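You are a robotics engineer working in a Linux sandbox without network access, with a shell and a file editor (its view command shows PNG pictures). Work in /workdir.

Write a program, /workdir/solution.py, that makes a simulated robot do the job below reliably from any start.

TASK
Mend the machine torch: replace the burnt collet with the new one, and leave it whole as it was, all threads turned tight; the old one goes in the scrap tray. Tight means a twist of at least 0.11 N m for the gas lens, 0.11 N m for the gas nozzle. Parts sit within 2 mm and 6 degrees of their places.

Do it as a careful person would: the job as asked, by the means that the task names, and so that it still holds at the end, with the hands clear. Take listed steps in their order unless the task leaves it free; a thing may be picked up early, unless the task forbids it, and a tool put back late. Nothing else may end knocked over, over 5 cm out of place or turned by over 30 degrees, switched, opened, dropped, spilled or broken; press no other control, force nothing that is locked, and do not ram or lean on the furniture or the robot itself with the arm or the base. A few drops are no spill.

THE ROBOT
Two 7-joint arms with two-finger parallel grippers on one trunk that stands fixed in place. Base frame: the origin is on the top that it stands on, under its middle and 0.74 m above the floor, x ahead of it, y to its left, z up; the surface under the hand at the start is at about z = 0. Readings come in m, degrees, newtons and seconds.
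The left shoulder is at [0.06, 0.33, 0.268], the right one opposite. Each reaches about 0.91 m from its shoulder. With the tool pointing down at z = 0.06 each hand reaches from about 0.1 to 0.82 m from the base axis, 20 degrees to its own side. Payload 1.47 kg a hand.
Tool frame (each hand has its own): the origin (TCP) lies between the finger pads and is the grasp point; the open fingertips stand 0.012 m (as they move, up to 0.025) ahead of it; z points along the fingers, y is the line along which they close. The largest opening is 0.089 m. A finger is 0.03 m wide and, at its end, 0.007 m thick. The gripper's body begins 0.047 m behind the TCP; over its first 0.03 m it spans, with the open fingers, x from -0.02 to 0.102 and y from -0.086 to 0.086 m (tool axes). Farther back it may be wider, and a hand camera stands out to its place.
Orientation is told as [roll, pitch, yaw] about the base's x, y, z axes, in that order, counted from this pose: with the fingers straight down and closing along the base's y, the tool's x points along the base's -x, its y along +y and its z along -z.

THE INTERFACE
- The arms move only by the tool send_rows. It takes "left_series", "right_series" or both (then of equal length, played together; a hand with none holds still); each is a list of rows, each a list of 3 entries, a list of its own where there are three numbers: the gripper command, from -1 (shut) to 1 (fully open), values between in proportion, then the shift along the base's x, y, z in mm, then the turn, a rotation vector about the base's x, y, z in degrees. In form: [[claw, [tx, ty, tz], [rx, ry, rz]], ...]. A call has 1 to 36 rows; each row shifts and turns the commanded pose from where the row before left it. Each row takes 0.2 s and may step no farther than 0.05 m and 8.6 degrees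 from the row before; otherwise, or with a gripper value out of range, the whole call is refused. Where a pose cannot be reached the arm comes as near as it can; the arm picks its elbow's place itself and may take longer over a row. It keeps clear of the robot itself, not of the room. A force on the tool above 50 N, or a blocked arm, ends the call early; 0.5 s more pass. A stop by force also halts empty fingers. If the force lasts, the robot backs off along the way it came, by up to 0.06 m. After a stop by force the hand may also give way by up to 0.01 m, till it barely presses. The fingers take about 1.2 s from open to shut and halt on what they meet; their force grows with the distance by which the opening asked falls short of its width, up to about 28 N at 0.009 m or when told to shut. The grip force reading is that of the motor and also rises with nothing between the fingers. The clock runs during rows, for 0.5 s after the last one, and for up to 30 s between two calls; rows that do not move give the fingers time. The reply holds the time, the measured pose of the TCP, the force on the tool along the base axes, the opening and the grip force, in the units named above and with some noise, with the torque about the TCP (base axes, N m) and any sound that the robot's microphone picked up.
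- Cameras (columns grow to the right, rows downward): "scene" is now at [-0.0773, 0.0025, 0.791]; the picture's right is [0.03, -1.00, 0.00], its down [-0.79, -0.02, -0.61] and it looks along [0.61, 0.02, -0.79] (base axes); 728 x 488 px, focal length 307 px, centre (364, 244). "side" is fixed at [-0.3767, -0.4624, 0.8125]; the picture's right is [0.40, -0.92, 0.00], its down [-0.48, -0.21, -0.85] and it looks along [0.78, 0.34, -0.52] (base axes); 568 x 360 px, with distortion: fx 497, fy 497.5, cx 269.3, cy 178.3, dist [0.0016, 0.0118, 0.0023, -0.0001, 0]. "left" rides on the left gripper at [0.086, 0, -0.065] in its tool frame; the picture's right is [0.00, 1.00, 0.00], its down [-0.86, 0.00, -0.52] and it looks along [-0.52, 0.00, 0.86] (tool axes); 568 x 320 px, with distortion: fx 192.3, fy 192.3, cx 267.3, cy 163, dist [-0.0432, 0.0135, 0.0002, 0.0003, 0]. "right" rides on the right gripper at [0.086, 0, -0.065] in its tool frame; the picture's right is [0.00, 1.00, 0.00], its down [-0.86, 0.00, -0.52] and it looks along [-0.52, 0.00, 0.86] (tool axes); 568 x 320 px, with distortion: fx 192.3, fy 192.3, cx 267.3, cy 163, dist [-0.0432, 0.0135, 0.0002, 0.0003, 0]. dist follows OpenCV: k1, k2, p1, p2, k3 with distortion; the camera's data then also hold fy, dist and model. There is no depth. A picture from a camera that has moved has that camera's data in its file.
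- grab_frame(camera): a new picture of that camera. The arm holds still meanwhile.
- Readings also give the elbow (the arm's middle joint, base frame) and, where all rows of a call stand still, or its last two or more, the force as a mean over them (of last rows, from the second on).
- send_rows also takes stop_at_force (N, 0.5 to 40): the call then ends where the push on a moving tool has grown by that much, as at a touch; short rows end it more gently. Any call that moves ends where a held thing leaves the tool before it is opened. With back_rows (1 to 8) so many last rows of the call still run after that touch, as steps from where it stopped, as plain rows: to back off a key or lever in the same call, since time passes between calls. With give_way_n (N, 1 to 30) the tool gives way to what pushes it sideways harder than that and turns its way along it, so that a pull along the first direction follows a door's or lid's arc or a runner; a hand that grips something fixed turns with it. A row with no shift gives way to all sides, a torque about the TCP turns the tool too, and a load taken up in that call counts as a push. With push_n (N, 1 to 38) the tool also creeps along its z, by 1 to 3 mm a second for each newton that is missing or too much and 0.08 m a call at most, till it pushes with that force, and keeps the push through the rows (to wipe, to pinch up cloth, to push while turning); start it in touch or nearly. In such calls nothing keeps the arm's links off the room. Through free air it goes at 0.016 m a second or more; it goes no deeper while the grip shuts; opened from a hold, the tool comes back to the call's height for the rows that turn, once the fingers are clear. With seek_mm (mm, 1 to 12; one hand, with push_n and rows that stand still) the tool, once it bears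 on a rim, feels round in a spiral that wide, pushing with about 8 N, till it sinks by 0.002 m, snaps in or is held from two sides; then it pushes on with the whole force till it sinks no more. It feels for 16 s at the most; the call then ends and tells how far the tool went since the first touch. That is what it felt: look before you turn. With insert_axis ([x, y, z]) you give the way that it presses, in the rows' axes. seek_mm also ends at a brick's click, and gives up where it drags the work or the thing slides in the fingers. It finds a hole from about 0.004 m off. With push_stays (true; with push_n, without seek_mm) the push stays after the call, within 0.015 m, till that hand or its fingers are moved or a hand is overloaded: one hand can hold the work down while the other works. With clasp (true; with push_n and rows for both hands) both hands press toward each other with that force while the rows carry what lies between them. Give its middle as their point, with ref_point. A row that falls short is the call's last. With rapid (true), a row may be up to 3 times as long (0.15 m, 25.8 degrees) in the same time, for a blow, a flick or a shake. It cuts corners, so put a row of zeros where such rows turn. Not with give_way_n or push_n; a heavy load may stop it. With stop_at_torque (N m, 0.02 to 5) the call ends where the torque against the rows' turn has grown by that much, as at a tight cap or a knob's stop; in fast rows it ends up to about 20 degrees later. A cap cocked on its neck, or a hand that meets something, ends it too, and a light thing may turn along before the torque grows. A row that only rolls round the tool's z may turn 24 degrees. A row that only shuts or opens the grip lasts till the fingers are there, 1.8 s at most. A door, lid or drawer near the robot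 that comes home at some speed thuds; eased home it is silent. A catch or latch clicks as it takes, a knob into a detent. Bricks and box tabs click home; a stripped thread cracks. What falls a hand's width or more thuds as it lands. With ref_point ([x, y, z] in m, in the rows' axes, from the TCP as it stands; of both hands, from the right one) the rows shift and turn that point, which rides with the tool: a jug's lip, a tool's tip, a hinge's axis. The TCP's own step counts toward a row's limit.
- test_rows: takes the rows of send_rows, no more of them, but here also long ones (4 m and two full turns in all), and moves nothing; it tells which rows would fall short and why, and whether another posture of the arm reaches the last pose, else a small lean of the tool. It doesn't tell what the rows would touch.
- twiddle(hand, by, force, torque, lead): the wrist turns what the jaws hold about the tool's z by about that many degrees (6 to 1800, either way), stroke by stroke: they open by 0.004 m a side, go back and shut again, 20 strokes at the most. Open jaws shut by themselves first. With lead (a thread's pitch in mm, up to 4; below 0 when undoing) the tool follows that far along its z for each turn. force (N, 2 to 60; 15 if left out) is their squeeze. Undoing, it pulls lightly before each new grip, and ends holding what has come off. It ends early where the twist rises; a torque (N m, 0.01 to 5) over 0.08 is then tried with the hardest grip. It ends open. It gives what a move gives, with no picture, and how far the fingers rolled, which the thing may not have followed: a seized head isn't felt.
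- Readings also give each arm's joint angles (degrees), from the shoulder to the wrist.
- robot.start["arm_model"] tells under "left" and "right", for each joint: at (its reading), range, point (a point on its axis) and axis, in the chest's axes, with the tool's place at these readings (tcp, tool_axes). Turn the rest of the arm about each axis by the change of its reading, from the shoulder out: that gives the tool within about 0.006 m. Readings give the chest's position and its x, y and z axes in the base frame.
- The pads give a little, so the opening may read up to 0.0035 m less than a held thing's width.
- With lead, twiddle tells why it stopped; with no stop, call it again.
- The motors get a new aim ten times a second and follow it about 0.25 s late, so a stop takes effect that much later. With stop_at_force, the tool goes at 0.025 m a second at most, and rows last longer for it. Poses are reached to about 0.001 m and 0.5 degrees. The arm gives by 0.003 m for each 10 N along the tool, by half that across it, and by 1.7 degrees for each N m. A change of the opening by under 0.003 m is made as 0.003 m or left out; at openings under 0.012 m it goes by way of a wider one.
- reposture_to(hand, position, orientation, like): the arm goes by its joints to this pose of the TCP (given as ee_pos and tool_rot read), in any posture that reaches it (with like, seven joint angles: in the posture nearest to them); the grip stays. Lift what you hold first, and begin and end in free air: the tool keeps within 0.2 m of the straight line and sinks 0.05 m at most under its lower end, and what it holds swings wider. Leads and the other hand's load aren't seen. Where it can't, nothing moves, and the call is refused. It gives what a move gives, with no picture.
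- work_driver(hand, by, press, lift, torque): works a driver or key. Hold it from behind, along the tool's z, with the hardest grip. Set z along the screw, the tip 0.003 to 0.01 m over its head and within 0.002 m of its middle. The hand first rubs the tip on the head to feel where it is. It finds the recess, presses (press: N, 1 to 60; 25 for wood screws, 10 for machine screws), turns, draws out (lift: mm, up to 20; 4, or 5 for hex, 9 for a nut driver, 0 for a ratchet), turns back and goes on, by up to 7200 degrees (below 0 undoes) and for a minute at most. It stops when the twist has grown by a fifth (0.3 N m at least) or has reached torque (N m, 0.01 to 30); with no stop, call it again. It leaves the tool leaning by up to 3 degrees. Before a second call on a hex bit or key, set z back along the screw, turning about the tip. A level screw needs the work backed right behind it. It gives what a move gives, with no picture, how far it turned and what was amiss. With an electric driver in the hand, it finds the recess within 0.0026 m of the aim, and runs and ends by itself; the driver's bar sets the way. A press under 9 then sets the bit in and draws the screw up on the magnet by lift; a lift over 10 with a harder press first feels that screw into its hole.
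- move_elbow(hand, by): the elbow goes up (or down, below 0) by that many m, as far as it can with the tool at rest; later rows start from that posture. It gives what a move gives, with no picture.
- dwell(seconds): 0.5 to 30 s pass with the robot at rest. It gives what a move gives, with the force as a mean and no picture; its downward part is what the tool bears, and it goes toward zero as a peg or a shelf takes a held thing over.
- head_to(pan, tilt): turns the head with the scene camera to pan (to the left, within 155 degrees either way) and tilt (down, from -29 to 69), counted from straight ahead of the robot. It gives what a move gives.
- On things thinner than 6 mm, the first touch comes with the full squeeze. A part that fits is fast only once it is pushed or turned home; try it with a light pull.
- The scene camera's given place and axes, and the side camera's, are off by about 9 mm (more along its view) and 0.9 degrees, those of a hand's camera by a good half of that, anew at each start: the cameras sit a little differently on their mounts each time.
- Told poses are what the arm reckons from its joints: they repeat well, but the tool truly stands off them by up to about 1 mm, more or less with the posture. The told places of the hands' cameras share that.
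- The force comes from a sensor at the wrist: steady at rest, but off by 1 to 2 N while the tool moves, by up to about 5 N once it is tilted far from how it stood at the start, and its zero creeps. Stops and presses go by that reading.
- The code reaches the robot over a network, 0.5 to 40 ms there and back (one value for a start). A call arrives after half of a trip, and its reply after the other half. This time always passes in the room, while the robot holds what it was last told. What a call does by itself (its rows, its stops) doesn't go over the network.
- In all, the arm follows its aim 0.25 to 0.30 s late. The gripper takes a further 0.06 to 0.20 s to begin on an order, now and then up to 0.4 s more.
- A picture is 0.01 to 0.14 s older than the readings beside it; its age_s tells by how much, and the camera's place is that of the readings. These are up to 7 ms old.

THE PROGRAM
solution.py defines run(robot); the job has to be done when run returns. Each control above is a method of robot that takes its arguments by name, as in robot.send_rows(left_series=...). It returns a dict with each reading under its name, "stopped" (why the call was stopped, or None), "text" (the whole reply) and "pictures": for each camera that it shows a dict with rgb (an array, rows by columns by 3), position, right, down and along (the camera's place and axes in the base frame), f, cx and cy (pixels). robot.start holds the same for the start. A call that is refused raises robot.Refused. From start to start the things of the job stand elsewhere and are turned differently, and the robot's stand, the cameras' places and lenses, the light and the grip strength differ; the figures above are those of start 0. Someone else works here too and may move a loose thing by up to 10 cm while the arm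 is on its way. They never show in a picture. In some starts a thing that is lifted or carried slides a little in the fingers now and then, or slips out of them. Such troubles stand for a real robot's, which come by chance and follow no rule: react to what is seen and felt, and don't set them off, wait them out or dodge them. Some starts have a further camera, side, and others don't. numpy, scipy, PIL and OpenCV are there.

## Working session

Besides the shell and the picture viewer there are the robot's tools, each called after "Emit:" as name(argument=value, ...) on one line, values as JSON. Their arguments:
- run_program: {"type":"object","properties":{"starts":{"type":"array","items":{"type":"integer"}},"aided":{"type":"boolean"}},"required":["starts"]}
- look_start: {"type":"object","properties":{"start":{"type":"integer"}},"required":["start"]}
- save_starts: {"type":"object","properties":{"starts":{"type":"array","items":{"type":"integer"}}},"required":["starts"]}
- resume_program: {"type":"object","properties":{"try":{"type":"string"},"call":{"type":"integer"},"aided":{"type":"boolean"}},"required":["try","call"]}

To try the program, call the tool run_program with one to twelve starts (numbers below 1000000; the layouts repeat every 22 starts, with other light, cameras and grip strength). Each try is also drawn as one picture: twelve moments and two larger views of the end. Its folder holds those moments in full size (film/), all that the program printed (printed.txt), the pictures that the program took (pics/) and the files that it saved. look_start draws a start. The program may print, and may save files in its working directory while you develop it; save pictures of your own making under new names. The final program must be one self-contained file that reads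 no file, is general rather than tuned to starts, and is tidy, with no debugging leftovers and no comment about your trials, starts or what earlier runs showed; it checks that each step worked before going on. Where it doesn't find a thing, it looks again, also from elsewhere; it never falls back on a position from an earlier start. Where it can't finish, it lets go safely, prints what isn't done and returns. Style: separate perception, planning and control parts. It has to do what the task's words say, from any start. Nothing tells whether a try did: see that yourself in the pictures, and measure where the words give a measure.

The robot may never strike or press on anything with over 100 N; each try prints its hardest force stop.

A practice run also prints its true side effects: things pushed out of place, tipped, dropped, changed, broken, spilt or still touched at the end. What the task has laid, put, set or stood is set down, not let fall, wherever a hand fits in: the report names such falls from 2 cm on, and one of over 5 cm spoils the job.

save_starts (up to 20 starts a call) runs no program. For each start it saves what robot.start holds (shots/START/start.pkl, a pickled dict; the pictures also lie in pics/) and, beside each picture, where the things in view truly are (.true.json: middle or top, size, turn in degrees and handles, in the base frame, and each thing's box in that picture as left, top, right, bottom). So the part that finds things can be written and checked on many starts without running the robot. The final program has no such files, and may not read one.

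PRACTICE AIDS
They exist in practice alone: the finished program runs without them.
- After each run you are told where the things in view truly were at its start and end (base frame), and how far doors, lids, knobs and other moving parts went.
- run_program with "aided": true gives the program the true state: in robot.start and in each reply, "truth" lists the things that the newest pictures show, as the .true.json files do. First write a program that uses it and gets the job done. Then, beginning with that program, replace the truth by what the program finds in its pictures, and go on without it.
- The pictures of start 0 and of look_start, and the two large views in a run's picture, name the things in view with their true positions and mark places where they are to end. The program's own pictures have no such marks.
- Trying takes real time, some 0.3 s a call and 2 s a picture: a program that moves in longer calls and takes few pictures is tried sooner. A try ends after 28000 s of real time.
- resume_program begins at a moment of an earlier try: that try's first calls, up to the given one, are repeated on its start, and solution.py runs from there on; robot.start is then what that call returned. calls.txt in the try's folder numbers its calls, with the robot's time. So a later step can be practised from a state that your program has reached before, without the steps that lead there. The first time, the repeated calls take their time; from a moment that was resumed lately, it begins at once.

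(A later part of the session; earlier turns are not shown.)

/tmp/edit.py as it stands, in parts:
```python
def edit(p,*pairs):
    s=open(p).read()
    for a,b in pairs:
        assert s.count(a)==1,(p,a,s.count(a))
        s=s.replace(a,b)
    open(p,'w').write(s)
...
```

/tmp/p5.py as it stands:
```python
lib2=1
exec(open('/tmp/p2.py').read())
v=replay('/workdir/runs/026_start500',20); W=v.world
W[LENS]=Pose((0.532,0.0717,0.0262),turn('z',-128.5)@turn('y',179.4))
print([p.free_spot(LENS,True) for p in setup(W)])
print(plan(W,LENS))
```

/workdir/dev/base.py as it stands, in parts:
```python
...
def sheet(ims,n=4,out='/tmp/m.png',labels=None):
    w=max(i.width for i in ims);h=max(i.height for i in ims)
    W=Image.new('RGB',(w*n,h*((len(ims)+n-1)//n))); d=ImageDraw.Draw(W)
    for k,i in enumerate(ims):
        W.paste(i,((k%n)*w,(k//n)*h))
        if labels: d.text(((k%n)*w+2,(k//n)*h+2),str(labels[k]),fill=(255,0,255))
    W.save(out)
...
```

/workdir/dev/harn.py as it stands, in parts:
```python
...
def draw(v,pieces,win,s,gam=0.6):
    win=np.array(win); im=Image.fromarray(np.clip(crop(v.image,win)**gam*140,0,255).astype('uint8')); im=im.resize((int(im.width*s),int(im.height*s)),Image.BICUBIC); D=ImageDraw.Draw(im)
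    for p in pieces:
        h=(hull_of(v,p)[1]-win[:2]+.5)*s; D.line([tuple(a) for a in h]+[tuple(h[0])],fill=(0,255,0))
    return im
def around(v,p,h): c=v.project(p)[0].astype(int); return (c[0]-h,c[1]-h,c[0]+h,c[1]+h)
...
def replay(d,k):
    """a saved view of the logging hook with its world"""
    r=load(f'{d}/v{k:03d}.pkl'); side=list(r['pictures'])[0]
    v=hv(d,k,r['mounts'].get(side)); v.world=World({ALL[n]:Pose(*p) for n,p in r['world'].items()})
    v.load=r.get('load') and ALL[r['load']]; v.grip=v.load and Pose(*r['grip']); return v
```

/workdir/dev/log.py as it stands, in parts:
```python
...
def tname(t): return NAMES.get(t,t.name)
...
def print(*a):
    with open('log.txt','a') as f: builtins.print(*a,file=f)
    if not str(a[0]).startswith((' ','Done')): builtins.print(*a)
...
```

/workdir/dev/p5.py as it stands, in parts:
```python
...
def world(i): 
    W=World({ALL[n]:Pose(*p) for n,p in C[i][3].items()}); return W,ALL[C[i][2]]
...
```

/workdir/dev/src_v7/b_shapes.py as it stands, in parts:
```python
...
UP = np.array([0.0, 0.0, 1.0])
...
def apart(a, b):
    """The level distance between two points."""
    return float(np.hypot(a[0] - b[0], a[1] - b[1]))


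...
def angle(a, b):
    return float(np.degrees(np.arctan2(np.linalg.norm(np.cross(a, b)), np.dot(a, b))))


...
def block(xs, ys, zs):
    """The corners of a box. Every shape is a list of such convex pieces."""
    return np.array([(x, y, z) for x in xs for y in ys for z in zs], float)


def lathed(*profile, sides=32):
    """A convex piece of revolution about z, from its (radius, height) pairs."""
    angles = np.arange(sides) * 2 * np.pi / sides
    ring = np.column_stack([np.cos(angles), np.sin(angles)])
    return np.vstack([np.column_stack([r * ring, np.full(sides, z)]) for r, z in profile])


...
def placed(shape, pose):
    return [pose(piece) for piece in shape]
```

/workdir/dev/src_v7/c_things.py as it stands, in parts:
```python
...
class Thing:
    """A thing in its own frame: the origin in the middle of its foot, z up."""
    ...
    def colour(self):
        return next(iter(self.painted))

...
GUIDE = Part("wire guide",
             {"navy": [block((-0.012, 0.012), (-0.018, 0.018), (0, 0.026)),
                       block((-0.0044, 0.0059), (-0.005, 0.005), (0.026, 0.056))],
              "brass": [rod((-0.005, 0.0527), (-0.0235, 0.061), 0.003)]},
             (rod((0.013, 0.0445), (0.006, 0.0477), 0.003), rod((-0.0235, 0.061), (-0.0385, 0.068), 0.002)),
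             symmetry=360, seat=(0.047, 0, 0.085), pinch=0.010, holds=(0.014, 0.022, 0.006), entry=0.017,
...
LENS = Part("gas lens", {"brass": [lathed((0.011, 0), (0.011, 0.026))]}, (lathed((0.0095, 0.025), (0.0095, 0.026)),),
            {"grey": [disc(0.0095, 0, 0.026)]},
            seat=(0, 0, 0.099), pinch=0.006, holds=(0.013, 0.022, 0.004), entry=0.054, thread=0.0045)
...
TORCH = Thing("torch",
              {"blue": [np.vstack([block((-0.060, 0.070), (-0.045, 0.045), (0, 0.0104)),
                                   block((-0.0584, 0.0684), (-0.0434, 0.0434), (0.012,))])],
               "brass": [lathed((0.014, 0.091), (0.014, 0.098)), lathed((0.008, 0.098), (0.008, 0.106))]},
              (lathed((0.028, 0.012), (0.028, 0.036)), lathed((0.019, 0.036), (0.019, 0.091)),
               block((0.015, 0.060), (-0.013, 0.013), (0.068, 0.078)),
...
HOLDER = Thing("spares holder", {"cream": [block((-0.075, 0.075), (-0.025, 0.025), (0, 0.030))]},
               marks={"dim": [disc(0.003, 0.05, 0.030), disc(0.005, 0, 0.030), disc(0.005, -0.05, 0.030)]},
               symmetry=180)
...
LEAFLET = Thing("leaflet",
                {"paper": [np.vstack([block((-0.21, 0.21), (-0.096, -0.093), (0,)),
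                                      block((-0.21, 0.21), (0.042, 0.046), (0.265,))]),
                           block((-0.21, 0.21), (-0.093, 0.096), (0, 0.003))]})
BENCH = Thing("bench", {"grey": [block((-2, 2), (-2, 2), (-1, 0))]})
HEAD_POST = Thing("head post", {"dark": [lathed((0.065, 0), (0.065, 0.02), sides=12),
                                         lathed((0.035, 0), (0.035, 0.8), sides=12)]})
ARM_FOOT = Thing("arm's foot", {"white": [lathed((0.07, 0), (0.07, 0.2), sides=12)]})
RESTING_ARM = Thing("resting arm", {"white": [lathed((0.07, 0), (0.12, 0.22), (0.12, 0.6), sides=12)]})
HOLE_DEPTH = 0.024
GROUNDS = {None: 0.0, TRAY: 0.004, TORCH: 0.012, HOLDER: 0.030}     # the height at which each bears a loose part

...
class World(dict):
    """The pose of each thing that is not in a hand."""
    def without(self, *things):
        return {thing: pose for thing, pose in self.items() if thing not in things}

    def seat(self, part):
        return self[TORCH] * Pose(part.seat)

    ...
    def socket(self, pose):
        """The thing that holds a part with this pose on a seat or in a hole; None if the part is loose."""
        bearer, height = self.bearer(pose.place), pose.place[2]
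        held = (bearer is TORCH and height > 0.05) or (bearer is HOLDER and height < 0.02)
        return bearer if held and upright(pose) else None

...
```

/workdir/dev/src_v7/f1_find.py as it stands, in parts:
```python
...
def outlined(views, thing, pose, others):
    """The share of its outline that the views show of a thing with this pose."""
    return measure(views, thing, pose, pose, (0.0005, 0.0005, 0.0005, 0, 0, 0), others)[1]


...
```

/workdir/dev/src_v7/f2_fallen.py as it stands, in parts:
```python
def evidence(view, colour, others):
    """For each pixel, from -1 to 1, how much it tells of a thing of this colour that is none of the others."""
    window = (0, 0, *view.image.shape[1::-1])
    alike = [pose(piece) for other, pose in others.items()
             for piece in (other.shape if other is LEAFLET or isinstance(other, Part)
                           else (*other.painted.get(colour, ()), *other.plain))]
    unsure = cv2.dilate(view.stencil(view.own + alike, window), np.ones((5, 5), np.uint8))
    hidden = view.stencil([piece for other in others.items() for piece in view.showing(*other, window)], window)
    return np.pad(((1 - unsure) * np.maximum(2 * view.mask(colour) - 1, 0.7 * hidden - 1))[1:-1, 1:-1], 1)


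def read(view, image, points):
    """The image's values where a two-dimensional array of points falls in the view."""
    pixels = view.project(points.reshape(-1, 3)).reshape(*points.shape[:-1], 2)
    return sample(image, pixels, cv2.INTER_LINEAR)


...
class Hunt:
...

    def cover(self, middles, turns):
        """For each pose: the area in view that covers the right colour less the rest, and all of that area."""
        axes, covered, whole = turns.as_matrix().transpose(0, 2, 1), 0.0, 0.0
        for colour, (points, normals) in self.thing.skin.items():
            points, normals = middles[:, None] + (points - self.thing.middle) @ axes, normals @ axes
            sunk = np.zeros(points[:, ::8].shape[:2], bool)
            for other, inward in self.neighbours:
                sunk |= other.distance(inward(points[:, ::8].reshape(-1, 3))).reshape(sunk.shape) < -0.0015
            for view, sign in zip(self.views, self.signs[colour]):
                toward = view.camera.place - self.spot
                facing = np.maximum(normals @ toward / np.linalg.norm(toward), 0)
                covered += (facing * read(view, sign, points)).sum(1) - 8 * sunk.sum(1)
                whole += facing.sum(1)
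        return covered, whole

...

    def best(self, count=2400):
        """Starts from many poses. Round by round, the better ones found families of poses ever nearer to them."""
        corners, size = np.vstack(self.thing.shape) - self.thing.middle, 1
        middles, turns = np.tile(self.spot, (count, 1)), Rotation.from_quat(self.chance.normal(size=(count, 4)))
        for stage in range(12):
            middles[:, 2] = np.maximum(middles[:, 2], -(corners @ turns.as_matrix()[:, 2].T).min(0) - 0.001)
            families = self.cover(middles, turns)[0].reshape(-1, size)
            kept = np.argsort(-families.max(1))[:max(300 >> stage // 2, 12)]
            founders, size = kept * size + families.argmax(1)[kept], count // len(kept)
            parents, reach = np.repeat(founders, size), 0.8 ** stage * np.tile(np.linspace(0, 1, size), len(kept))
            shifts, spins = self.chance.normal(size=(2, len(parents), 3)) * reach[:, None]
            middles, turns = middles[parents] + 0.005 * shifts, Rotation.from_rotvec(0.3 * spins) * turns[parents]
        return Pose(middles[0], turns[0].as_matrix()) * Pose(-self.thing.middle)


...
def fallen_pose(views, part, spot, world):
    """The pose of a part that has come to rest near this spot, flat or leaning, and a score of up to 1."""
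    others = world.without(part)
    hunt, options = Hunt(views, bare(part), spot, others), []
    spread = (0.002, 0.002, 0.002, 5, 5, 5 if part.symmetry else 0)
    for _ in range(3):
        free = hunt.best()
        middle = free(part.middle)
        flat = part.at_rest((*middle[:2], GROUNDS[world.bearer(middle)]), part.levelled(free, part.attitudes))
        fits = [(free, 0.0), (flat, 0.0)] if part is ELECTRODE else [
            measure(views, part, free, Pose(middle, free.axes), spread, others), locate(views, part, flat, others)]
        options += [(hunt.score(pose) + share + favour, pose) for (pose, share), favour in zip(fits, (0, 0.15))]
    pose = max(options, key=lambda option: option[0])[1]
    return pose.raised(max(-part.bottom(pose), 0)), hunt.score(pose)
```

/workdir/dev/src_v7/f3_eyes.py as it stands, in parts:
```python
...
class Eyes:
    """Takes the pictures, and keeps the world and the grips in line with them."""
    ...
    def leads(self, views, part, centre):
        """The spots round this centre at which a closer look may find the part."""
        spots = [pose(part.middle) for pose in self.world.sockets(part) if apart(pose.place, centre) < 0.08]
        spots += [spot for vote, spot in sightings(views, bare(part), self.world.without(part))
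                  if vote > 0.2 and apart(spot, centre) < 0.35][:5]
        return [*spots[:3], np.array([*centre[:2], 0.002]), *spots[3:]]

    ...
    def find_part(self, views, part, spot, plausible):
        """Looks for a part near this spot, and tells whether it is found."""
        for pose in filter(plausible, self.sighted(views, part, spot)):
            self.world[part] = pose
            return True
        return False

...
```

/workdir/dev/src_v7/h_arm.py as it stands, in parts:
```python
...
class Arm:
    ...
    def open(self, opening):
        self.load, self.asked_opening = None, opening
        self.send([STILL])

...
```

View /tmp/m.png

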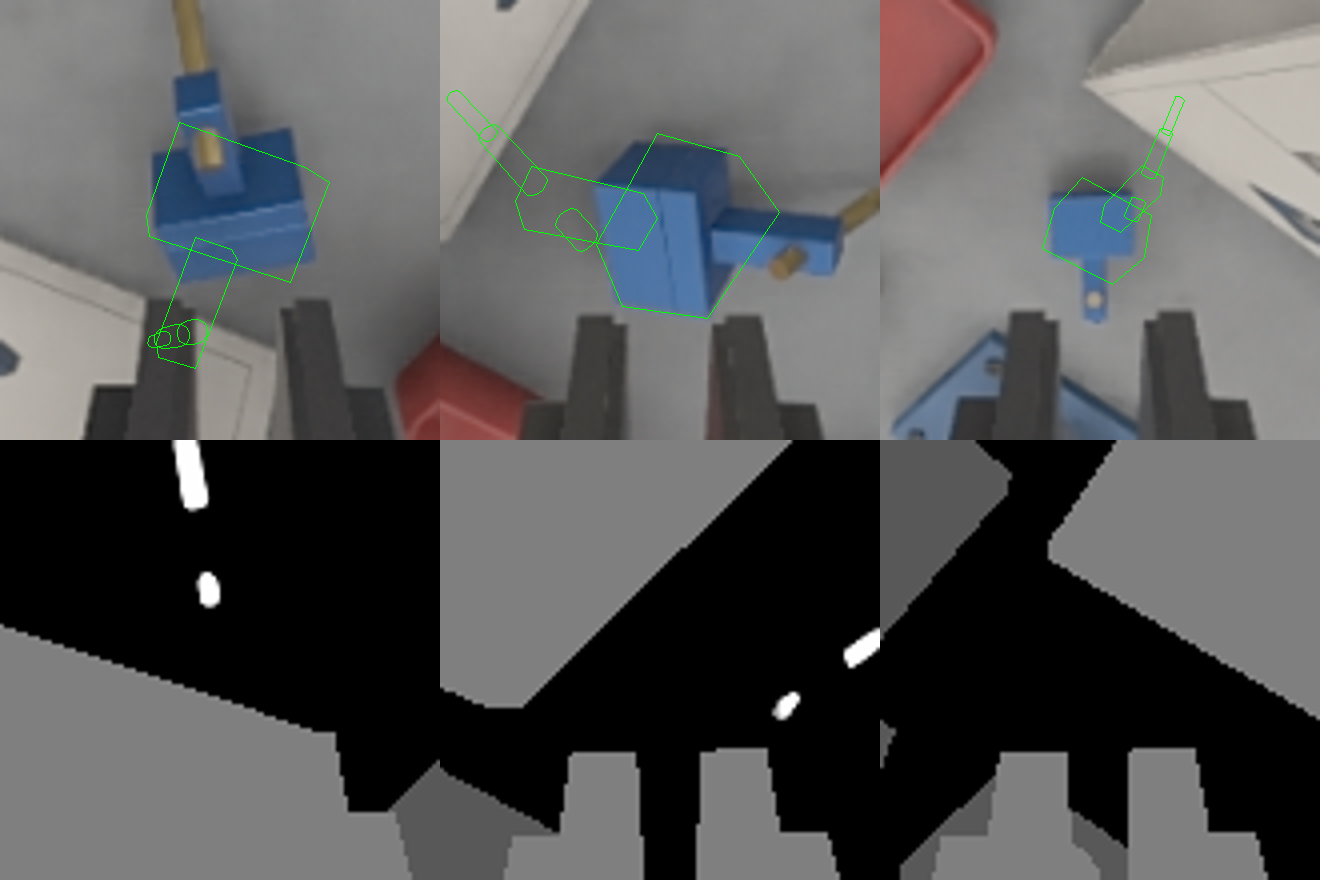

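```bash
cd /workdir && cat dev/edit.py dev/t3.py dev/cases.py | head -80; grep -n -E "Trying|find_part|MOVED|Stopped" runs/030_start704/log.txt | head -20 | cut -c1-200
```

```text
def edit(p,*pairs):
    s=open(p).read()
    for a,b in pairs:
        assert s.count(a)==1,(p,a,s.count(a))
        s=s.replace(a,b)
    open(p,'w').write(s)
def between(p,a,b,new):
    s=open(p).read(); i=s.index(a); j=s.index(b,i) if b else len(s)
    open(p,'w').write(s[:i]+new+s[j:])
exec(open('/workdir/dev/cases.py').read())
from multiprocessing import Pool
cv2.setNumThreads(1)
C=pickle.load(open('/workdir/dev/cases.pkl','rb'))
def mid(th,p): c=np.vstack(th.shape); return p((c.min(0)+c.max(0))/2)
def one(c):
    t=c['t']; part=ALL[c['name']]; t0=time.time()
    ws=views_of(c,'wide'); vs=views_of(c,'close'); W=World(ws[0].world.without(part)); others=dict(W)
    s=sightings(ws,bare(part),others); s=[(v,p) for v,p in s if apart(p,c['near'])<0.35]; d=[np.linalg.norm(p-t['centre']) for _,p in s]
    k=next((i for i,x in enumerate(d) if x<0.04),None)
    txt=f"{c['id']} {c['name']} z {t['centre'][2]} far {apart(c['near'],t['centre']):.2f} wide rank {k} vote {None if k is None else round(float(s[k][0]),2)} others {[round(float(v),2) for i,(v,_) in enumerate(s) if d[i]>=0.04][:4]}"
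    txt+=' sock '+str([round(agreement(vs,part,p,others,0.001)[0],2) for p in W.sockets(part) if apart(p.place,t['centre'])<0.15])
    txt+=' widesock '+str([round(agreement(ws,part,p,others,0.001)[0],2) for p in W.sockets(part) if apart(p.place,c['near'])<0.15])
    e=Eyes(None,W); ok=e.find_part(vs,part,np.array(t['centre']))
    if ok: fit=W[part]; txt+=f" err {np.round(1000*(mid(part,fit)-t['centre']),1)} tilt {angle(fit.axes[:,2],UP):.0f}/{t['tilt']} low {1000*part.bottom(fit):.1f}"
    else: txt+=' NOT FOUND'
    return txt+' %.1fs'%(time.time()-t0),ok and (c['id'],c['d'],part.name,{k.name:(p.place,p.axes) for k,p in W.items()})
sel=[c for c in C if (len(sys.argv)<2 or c['name'] in sys.argv[1:])]
sel.sort(key=lambda c:c['name'])
out=[]
with Pool(2) as p:
    for txt,w in p.imap(one,sel):
        print(txt,flush=True)
        if w: out.append(w)
if len(sys.argv)<2: pickle.dump(out,open('/workdir/dev/fallen_worlds.pkl','wb'))
exec(open('/workdir/dev/harn.py').read())
import re
def cases(pat='/workdir/runs/025_start*'):
    out=[]
    for d in sorted(glob.glob(pat)):
        idx={k:(side,tag) for k,side,tag,_ in index(d)}
        for line in open(d+'/log.txt'):
            m=re.match(r'CASE (.*?) (\d+) (\[.*\])',line)
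            if m:
                k=int(m[2]); ks={'wide':[],'close':[]}
                while k in idx and idx[k][1] in('wide','close','mend'):
                    if idx[k][1] in ks: ks[idx[k][1]].append(k)
                    k+=1
                c=dict(d=d,name=m[1],near=np.array(eval(m[3])),**ks); c['id']=d[-3:]+'/'+m[2]
                out.append(c)
    return out
def views_of(c,kind): return [replay(c['d'],k) for k in c[kind]]
def truth_of(c):
    t=None
    for k in c['wide']+c['close']:
        r=pickle.load(open(f"{c['d']}/v{k:03d}.pkl",'rb')); t={x['name']:x for x in r.get('truth',[])}.get(tname(ALL[c['name']]),t)
    return t
34:Trying again, since the wire guide has left the fingers.
49:   * find_part False wire guide cpu 0.3
56:   * find_part False wire guide cpu 0.1
63:   * find_part False wire guide cpu 0.1
76:   * find_part False wire guide cpu 0.1
83:   * find_part False wire guide cpu 0.1
88:   * find_part False wire guide cpu 0.1
101:   * find_part False wire guide cpu 19.2
108:   * find_part False wire guide cpu 0.1
115:   * find_part False wire guide cpu 0.1
128:   * find_part False wire guide cpu 0.1
141:   * find_part False wire guide cpu 0.0
148:   * find_part False wire guide cpu 0.1
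155:   * find_part False wire guide cpu 0.1
168:   * find_part False wire guide cpu 0.0
181:   * find_part False wire guide cpu 19.7
188:   * find_part False wire guide cpu 0.1
209:   * find_part False wire guide cpu 0.0
218:   * find_part False wire guide cpu 0.0
231:   * find_part False wire guide cpu 0.0
```

```bash
cd /workdir && sed -i "s/ok=e.find_part(vs,part,np.array(t\['centre'\]))/ok=e.find_part(vs,part,np.array(t['centre']),None)/" dev/t3.py && export OMP_NUM_THREADS=1 && time python3 dev/t3.py > /tmp/t3_base.txt; sed -E 's/ wide rank.*widesock \[[^]]*\]//' /tmp/t3_base.txt
```

```text
520/44 burnt collet z 0.102 far 0.00 err [-0.6 -0.3 -0.5] tilt 0/0 low 86.0 0.4s
520/51 burnt collet z 0.005 far 0.07 err [0.3 0.1 0.8] tilt 84/85 low 0.0 17.0s
521/42 burnt collet z 0.102 far 0.01 err [-0.3 -0.3 -0.5] tilt 0/0 low 86.0 0.3s
521/49 burnt collet z 0.009 far 0.02 err [ 1.8 -1.   0.8] tilt 84/85 low 4.0 10.0s
522/51 burnt collet z 0.02 far 0.00 err [ 1.6  0.  -0.5] tilt 0/0 low 4.0 12.5s
524/44 burnt collet z 0.009 far 0.01 NOT FOUND 11.0s
525/44 burnt collet z 0.005 far 0.04 err [-0.1 -0.9  0.8] tilt 84/85 low 0.0 18.8s
526/44 burnt collet z 0.016 far 0.04 err [ 0.1 -0.4 -0.5] tilt 0/0 low 0.0 21.4s
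527/51 burnt collet z 0.02 far 0.00 err [ 0.7  0.1 -0.5] tilt 0/0 low 4.0 10.9s
528/44 burnt collet z 0.02 far 0.04 err [ 0.5 -0.5 -0.5] tilt 0/0 low 4.0 12.3s
529/37 burnt collet z 0.102 far 0.05 err [ 0.2 -0.3 -0.5] tilt 0/0 low 86.0 0.4s
529/44 burnt collet z 0.02 far 0.01 err [ 0.3 -0.1 -0.5] tilt 0/0 low 4.0 13.8s
530/44 burnt collet z 0.102 far 0.05 err [ 0.2 -0.6 -0.5] tilt 0/0 low 86.0 0.4s
530/51 burnt collet z 0.02 far 0.01 err [ 0.8 -0.2 -0.5] tilt 0/0 low 4.0 11.2s
533/37 burnt collet z 0.017 far 0.07 err [-0.4  0.8  0.8] tilt 84/85 low 12.0 16.6s
520/37 electrode z 0.002 far 0.06 err [-1.7 -0.1  0. ] tilt 90/90 low 0.0 8.5s
521/30 electrode z 0.002 far 0.05 err [-1.1 -1.8  0. ] tilt 90/90 low 0.0 12.9s
522/37 electrode z 0.118 far 0.06 err [ 0.9 -0.1  0.5] tilt 0/0 low 85.0 0.2s
522/44 electrode z 0.002 far 0.07 err [2.1 0.1 0. ] tilt 90/90 low 0.0 8.4s
524/30 electrode z 0.118 far 0.00 err [-0.4  0.9  0.5] tilt 0/0 low 85.0 0.2s
524/37 electrode z 0.032 far 0.03 err [-1.   1.2  0. ] tilt 90/90 low 30.0 10.4s
525/30 electrode z 0.118 far 0.00 err [-0.3 -0.8  0.5] tilt 0/0 low 85.0 0.3s
525/37 electrode z 0.008 far 0.06 err [0.5 0.9 0.6] tilt 104/104 low 0.0 14.2s
526/30 electrode z 0.118 far 0.00 err [-0.3  0.   0.5] tilt 0/0 low 85.0 0.2s
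526/37 electrode z 0.032 far 0.03 err [-0.6  0.2  0. ] tilt 90/90 low 30.0 11.9s
527/37 electrode z 0.118 far 0.00 err [0.2 0.5 0.5] tilt 0/0 low 85.0 0.3s
527/44 electrode z 0.04 far 0.00 err [-0.3 -0.2 -0.6] tilt 4/4 low 6.0 0.4s
528/37 electrode z 0.002 far 0.13 err [0.3 1.3 0. ] tilt 90/90 low 0.0 8.5s
529/30 electrode z 0.002 far 0.08 err [1.2 0.3 0. ] tilt 90/90 low 0.0 9.7s
530/37 electrode z 0.032 far 0.01 err [0.5 0.6 0. ] tilt 90/90 low 30.0 15.1s
533/30 electrode z 0.002 far 0.08 err [0.7 0.9 0. ] tilt 90/90 low 0.0 13.1s
520/23 gas lens z 0.117 far 0.00 err [-0.1  0.1 -0.5] tilt 0/0 low 103.5 0.6s
520/30 gas lens z 0.025 far 0.10 err [-0.5  0.8  0. ] tilt 0/0 low 12.0 15.2s
521/23 gas lens z 0.013 far 0.28 err [-0.5 -0.3  0. ] tilt 0/0 low 0.0 9.9s
522/30 gas lens z 0.011 far 0.02 err [ 0.9 -0.3  0. ] tilt 90/90 low 0.0 16.7s
523/30 gas lens z 0.117 far 0.00 err [ 0.8  0.8 -0.5] tilt 0/0 low 103.5 0.5s
523/37 gas lens z 0.117 far 0.00 err [ 0.4  1.3 -0.5] tilt 0/0 low 103.5 0.7s
524/23 gas lens z 0.011 far 0.28 err [0.3 1.3 0. ] tilt 90/90 low 0.0 9.5s
525/23 gas lens z 0.011 far 0.08 err [ 0.3 -0.3  0. ] tilt 90/90 low 0.0 12.2s
526/23 gas lens z 0.013 far 0.01 err [0.3 0.4 0. ] tilt 0/0 low 0.0 16.2s
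527/30 gas lens z 0.011 far 0.18 err [-0.2 -0.5  0. ] tilt 90/90 low 0.0 9.8s
528/23 gas lens z 0.117 far 0.00 err [ 0.8 -0.2 -0.5] tilt 0/0 low 103.5 0.5s
528/30 gas lens z 0.011 far 0.03 err [ 0.8 -0.4  0. ] tilt 90/90 low 0.0 15.0s
529/23 gas lens z 0.011 far 0.01 err [ 0.6 -0.7  0. ] tilt 90/90 low 0.0 13.8s
530/23 gas lens z 0.117 far 0.05 err [ 0.3 -0.2 -0.5] tilt 0/0 low 103.5 0.7s
530/30 gas lens z 0.011 far 0.03 err [ 0.6 -1.1  0. ] tilt 90/90 low 0.0 14.8s
533/23 gas lens z 0.011 far 0.03 err [-0.1  1.4  0. ] tilt 90/90 low 0.0 11.5s
520/16 gas nozzle z 0.018 far 0.03 err [-0.4  0.1  0. ] tilt 90/90 low 0.0 18.3s
521/16 gas nozzle z 0.018 far 0.18 err [-0.3  0.3 -0. ] tilt 90/90 low 0.0 10.6s
522/23 gas nozzle z 0.018 far 0.14 err [ 1.  -0.5 -0. ] tilt 90/90 low 0.0 11.8s
523/16 gas nozzle z 0.122 far 0.02 err [0.7 0.9 0.5] tilt 0/0 low 95.5 0.7s
523/23 gas nozzle z 0.018 far 0.05 err [1.1 1.  0. ] tilt 90/90 low 0.0 15.4s
524/16 gas nozzle z 0.027 far 0.22 err [-0.4 -0.4  0. ] tilt 0/0 low 0.0 10.0s
525/16 gas nozzle z 0.018 far 0.13 err [-0.6 -0.4  0. ] tilt 90/90 low 0.0 11.2s
526/16 gas nozzle z 0.027 far 0.00 err [ 0.2  0.  -0. ] tilt 0/0 low 0.0 11.5s
527/23 gas nozzle z 0.027 far 0.01 err [ 0.6 -0.4 -0. ] tilt 0/0 low 0.0 14.5s
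528/16 gas nozzle z 0.027 far 0.02 err [ 0.1 -1.   0. ] tilt 0/0 low 0.0 14.5s
529/16 gas nozzle z 0.018 far 0.11 err [-0.1 -0.9  0. ] tilt 90/90 low 0.0 9.1s
530/16 gas nozzle z 0.027 far 0.00 err [0.2 0.2 0. ] tilt 0/0 low 0.0 9.8s
533/16 gas nozzle z 0.027 far 0.00 err [-0.5  0.5  0. ] tilt 0/0 low 0.0 10.2s
521/56 new collet z 0.016 far 0.03 err [-0.1 -0.2 -0.5] tilt 0/0 low 0.0 16.8s
522/63 new collet z 0.005 far 0.12 err [-0.8 -0.8  0.8] tilt 84/85 low 0.0 8.9s
523/46 new collet z 0.005 far 0.10 err [1.7 1.  0.8] tilt 84/85 low 0.0 9.5s
524/51 new collet z 0.016 far 0.06 err [-0.5  0.6 -0.5] tilt 0/0 low 0.0 8.3s
525/52 new collet z 0.016 far 0.07 err [-0.1 -0.8 -0.5] tilt 0/0 low 0.0 14.7s
526/51 new collet z 0.005 far 0.12 err [0.1 0.3 0.8] tilt 84/85 low 0.0 11.0s
527/58 new collet z 0.016 far 0.00 err [ 0.4  0.5 -0.5] tilt 0/0 low 0.0 12.4s
528/51 new collet z 0.011 far 0.04 err [-0.6  0.3 -0.3] tilt 61/61 low 0.0 14.1s
529/51 new collet z 0.016 far 0.00 err [ 0.7 -0.5 -0.5] tilt 0/0 low 0.0 13.5s
530/58 new collet z 0.005 far 0.06 err [ 0.9 -0.8  0.8] tilt 84/85 low 0.0 13.8s
533/44 new collet z 0.016 far 0.00 err [-0.9 -0.  -0.5] tilt 0/0 low 0.0 5.8s
520/9 wire guide z 0.035 far 0.01 err [-0.6 -0.3 -0.1] tilt 0/0 low 0.0 14.3s
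521/9 wire guide z 0.027 far 0.19 err [-0.9 -0.7  0.6] tilt 100/101 low 0.0 18.9s
522/9 wire guide z 0.12 far 0.01 err [ 1.1 -0.5 -0.1] tilt 0/0 low 85.0 0.4s
522/16 wire guide z 0.012 far 0.10 err [ 0.8 -0.4  1.1] tilt 68/67 low 0.0 10.4s
523/9 wire guide z 0.026 far 0.04 err [ 1.7 -0.6  0.8] tilt 90/89 low 0.0 10.7s
524/9 wire guide z 0.012 far 0.17 err [-0.2  0.1  1.3] tilt 68/67 low 0.0 14.2s
525/9 wire guide z 0.035 far 0.11 err [ 0.4 -1.1 -0.1] tilt 0/0 low 0.0 11.6s
526/9 wire guide z 0.018 far 0.23 err [-0.5 -0.3  0. ] tilt 90/90 low 0.0 10.2s
527/9 wire guide z 0.12 far 0.02 err [ 0.1  0.3 -0.1] tilt 0/0 low 85.0 0.3s
527/16 wire guide z 0.035 far 0.02 err [ 0.7  0.8 -0.1] tilt 0/0 low 0.0 14.0s
528/9 wire guide z 0.029 far 0.18 err [-0.2 -0.4  0.1] tilt 90/90 low 2.2 13.1s
529/9 wire guide z 0.026 far 0.11 err [0.1 0.5 0.8] tilt 90/89 low 0.0 14.3s
530/9 wire guide z 0.035 far 0.01 err [-0.1 -0.4 -0.1] tilt 0/0 low 0.0 10.5s
533/9 wire guide z 0.035 far 0.01 err [-0.7 -0.4 -0.1] tilt 0/0 low 0.0 13.4s
real	7m12.263s
user	12m39.235s
sys	1m18.246s
```

```bash
cd /workdir && python3 - <<'E'
exec(open('dev/edit.py').read())
edit('src/f2_fallen.py',
('''    alike = [pose(piece) for other, pose in others.items()
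             for piece in (other.shape if other is LEAFLET or isinstance(other, Part)
                           else (*other.painted.get(colour, ()), *other.plain))]
''','''    alike = [pose(piece) for other, pose in others.items() for piece in lookalikes(other, colour)]
'''),
('''def evidence(view''','''def lookalikes(thing, colour):
    """The pieces of a thing that may pass for this colour."""
    vivid = colour in ("navy", "pink")
    if thing is LEAFLET or (isinstance(thing, Part) and not vivid):
        return thing.shape
    return [*thing.painted.get(colour, ()), *(() if vivid else thing.plain)]


def evidence(view'''),
('''    def cover(self, middles, turns):
        """For each pose: the area in view that covers the right colour less the rest, and all of that area."""
''','''    def cover(self, middles, turns, doubt=0.0):
        """For each pose: the area in view that covers the right colour less the rest, and all of that area.

        `doubt` is how much the area counts against it of which the pictures tell nothing.
        """
'''),
('''                covered += (facing * read(view, sign, points)).sum(1) - 8 * sunk.sum(1)
''','''                tells = read(view, sign, points)
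                covered += (facing * (tells - doubt * (1 - np.abs(tells)))).sum(1) - 8 * sunk.sum(1)
'''),
('def best(self, count=2400)','def best(self, doubt, count=2400)'),
('self.cover(middles, turns)[0].reshape','self.cover(middles, turns, doubt)[0].reshape'),
('''    for _ in range(3):
        free = hunt.best()''','''    for doubt in (0.0, 0.5, 1.0):
        free = hunt.best(doubt)'''))
edit('src/c_things.py',
('''        held = (bearer is TORCH and height > 0.05) or (bearer is HOLDER and height < 0.02)
''','''        if bearer is TORCH:
            held = height > 0.05 and min(apart(pose.place, self.seat(part).place) for part in (LENS, GUIDE)) < 0.006
        else:
            held = bearer is HOLDER and height < 0.02
'''),
('''HEAD_POST = Thing("head post", {"dark": [lathed((0.065, 0), (0.065, 0.02), sides=12),
                                         lathed((0.035, 0), (0.035, 0.8), sides=12)]})
ARM_FOOT = Thing("arm's foot", {"white": [lathed((0.07, 0), (0.07, 0.2), sides=12)]})
RESTING_ARM = Thing("resting arm", {"white": [lathed((0.07, 0), (0.12, 0.22), (0.12, 0.6), sides=12)]})
''','''HEAD_POST = Thing("head post", {"dark": [lathed((0.065, 0), (0.065, 0.02), sides=12),
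                                         np.vstack([lathed((0.038, 0), (0.038, 0.8), sides=12),
                                                    block((-0.2,), (-0.16, 0.16), (0, 0.8))])]})
ARM_FOOT = Thing("arm's foot", {"white": [lathed((0.078, 0), (0.078, 0.33), sides=12)]})
RESTING_ARM = Thing("resting arm", {"white": [lathed((0.085, 0), (0.135, 0.2), (0.135, 0.6), sides=12)]})
'''))
E
cat > /tmp/a.py <<'E'
exec(open('/workdir/dev/harn.py').read())
import re
for d,part,ks in (('/workdir/runs/030_start705',GUIDE,(81,82,83)),('/workdir/runs/030_start704',GUIDE,(12,13,14)),('/workdir/runs/030_start704',GUIDE,(9,10,11))):
    vs=[replay(d,k) for k in ks]; W=World(vs[-1].world.without(part))
    t=next(v.r['T'][tname(part)] for v in vs if tname(part) in v.r['T']); print(t)
    e=Eyes(None,W); print('leads',[p.round(3).tolist() for p in e.leads(vs,part,np.array(t['centre']))])
    ok=e.find_part(vs,part,np.array(t['centre']),None); print(ok)
    if ok:
        c=np.vstack(part.shape); p=W[part]; print(p((c.min(0)+c.max(0))/2)-t['centre'],p.yaw,angle(p.axes[:,2],UP),W.socket(p),outlined(vs,part,p,W.without(part)))
        if ks[0]==12: sheet([draw(v,placed(part.shape,p),around(v,p(part.middle),60),3) for v in vs],3); pickle.dump({k.name:(p.place,p.axes) for k,p in W.items()},open('/workdir/dev/perched.pkl','wb'))
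E
sed -n 34,50p runs/030_start704/log.txt | grep -E "v0|find"; OMP_NUM_THREADS=1 python3 /tmp/a.py
```

```text
   v009 right look_at
   v010 right look_at
   v011 right look_at
   v012 right look_at
   v013 right look_at
   v014 right look_at
   * find_part False wire guide cpu 0.3
{'name': 'wire guide', 'centre': [0.598, 0.037, 0.012], 'size': [0.053, 0.036, 0.07], 'yaw': 134.0, 'tilt': 67, 'foot_top_z': [-0.026, 0.05]}
leads [[0.58, 0.055, 0.016], [0.598, 0.037, 0.002]]
True
[-0.0009  0.0005  0.0018] 132.43458414144663 69.0 None 0.7195876288659794
{'name': 'wire guide', 'centre': [0.614, -0.076, 0.128], 'size': [0.053, 0.036, 0.07], 'yaw': 3.0, 'tilt': 16, 'foot_top_z': [0.087, 0.169]}
leads [[0.646, -0.075, 0.104], [0.629, -0.076, 0.106], [0.621, -0.076, 0.147], [0.614, -0.076, 0.002]]
True
[ 0.0003  0.0002 -0.0003] 3.256723494187807 15.637976736803306 None 0.6925465838509317
{'name': 'wire guide', 'centre': [0.614, -0.076, 0.128], 'size': [0.053, 0.036, 0.07], 'yaw': 3.0, 'tilt': 16, 'foot_top_z': [0.087, 0.169]}
leads [[0.646, -0.075, 0.104], [0.63, -0.076, 0.107], [0.62, -0.076, 0.146], [0.614, -0.076, 0.002]]
True
[-0.0002 -0.0001 -0.0008] 4.00054845468583 16.178422713126118 None 0.6751824817518248
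```

View /tmp/m.png

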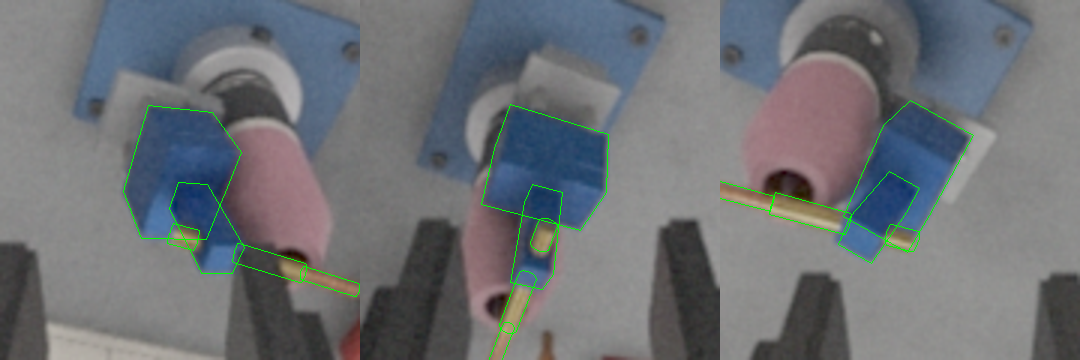

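```bash
cd /workdir && (OMP_NUM_THREADS=1 python3 dev/t3.py > /tmp/t3_new.txt 2>&1 &) ; cat dev/p3.py dev/p5.py; sed -n 1,60p dev/p4.py
```

```text
# normal flow on all layouts: every step must be direct and cheap
lib=1
exec(open('/workdir/dev/p1.py').read())
def world_of(d):
    r=pickle.load(open(d+'/v008.pkl','rb')); return World({ALL[n]:Pose(*p) for n,p in r['world'].items()})
def layout_world(n):
    T={}
    for f in glob.glob(f'/workdir/shots/{n}/pics/*.true.json'):
        j=json.load(open(f)); j=j if isinstance(j,list) else j.get('things',j)
        T.update({t['name']:t for t in j if 'centre' in t})
    g,i=np.array(T['wire guide']['centre']),np.array(T['insulator ring']['centre'] if 'insulator ring' in T else T['gas nozzle']['centre'])
    W=World({TORCH:Pose.level(i[0],i[1],0,heading(g-i))})
    for p in ORIGINAL_PARTS: W[p]=W.seat(p)
    for t in (HOLDER,TRAY,SLOTTED_BLOCK,LEAFLET,NEW_COLLET):
        if t.name in T: W[t]=true_pose(t,T[t.name])
    return W
def flow(n):
    W=layout_world(n); P=setup(W); txt=f'{n} {P[0].side[0]} missing {[t.name for t in (HOLDER,TRAY,SLOTTED_BLOCK,LEAFLET,NEW_COLLET) if t not in W]}'
    for k,part in enumerate([GUIDE,NOZZLE,LENS,ELECTRODE,OLD_COLLET,NEW_COLLET,ELECTRODE,LENS,NOZZLE,GUIDE]):
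        if part not in W or (part is ELECTRODE and HOLDER not in W) or (part is OLD_COLLET and TRAY not in W): continue
        b=dest(P,W,part) if k<5 else [W.seat(part)]
        pl,g=best_grasp(P,part,W[part],b)
        if g.tool is None: txt+=' NONE'; W[part]=b[0]; continue
        grip=grip_on(part,W[part],g.tool); c,goal=pl.placing(part,grip,b); W[part]=goal*grip
        txt+=f" {g.cost:.0f}{'*' if pl is not P[0] else ''}"+(f'/{tilt_of(g.tool):.0f}' if tilt_of(g.tool)>1 else '')
    return txt
if __name__=='__main__' and 'lib3' not in globals():
  with Pool(2) as p:
    for t in p.imap(flow,range(40)): print(t,flush=True)
lib2=1
exec(open('/workdir/dev/p2.py').read())
C=pickle.load(open('/workdir/dev/random_falls.pkl','rb'))
BAD=[9,23,40,87,93,95,108,109,114,143,150,160,162,164,168,183,184,226,248]
def world(i): 
    W=World({ALL[n]:Pose(*p) for n,p in C[i][3].items()}); return W,ALL[C[i][2]]
if __name__=='__main__' and 'lib5' not in globals():
    ims=[]
    for i in BAD:
        W,part=world(i); ims.append(top(W,c=W[part](part.middle),s=1200,size=300))
    sheet(ims,5,labels=[f'{i} {C[i][2]}' for i in BAD])
# random falls: can the planner recover?
lib3=1
exec(open('/workdir/dev/p3.py').read())
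import sys
ORDER=[GUIDE,NOZZLE,LENS,ELECTRODE,OLD_COLLET,NEW_COLLET,ELECTRODE,LENS,NOZZLE,GUIDE]
def stages(n):
    W=layout_world(n); P=setup(W); out=[]
    if any(t not in W for t in (HOLDER,TRAY,NEW_COLLET)): return []
    for k,part in enumerate(ORDER):
        b=dest(P,W,part) if k<5 else [W.seat(part)]
        pl,g=best_grasp(P,part,W[part],b); grip=grip_on(part,W[part],g.tool); c,goal=pl.placing(part,grip,b)
        out.append((k,World(W.without(part)),W[part].place,(goal*grip).place)); W[part]=goal*grip
    return out
def fall(rng,W,part,a,b):
    pts=np.vstack([p[::3] if len(p)>8 else p for p in part.shape]); pts=np.vstack([pts,(pts+part.middle)/2,[part.middle]])
    while True:
        s=a+(b-a)*rng.choice([0,rng.uniform(),rng.uniform(),1])+rng.normal(size=3)*0.05; s[2]=0
        att=part.sides[rng.integers(len(part.sides))] if part is ELECTRODE or rng.uniform()<0.75 else part.attitudes[rng.choice([0,0,0,1])] if part in (LENS,NEW_COLLET,OLD_COLLET) else np.eye(3)
        s[2]=GROUNDS[W.bearer(s)]; pose=part.at_rest(s,turn('z',rng.uniform(0,360))@att)
        if all(t.distance(p.inverse()(pose(pts))).min()>-0.0003 for t,p in W.items()) and HEAD_POST.distance(pose(pts)).min()>0: return pose
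def ser(W): return {k.name:(p.place,p.axes) for k,p in W.items()}
def make(n):
    rng=np.random.default_rng(n); out=[]
    for k,W,a,b in stages(n):
        for _ in range(2 if ORDER[k] is ELECTRODE else 1):
            V=World(W); V[ORDER[k]]=fall(rng,W,ORDER[k],a,b); out.append((f'{n}/{k}',None,ORDER[k].name,ser(V)))
    return out
if __name__=='__main__' and 'lib4' not in globals():
  with Pool(2) as p:
    if not os.path.exists('/workdir/dev/random_falls.pkl'):
        pickle.dump([c for cs in p.imap(make,range(22)) for c in cs],open('/workdir/dev/random_falls.pkl','wb'))
    C=pickle.load(open('/workdir/dev/random_falls.pkl','rb'))
    for i,t in enumerate(p.imap(one,C)): print(i,t,flush=True)
```

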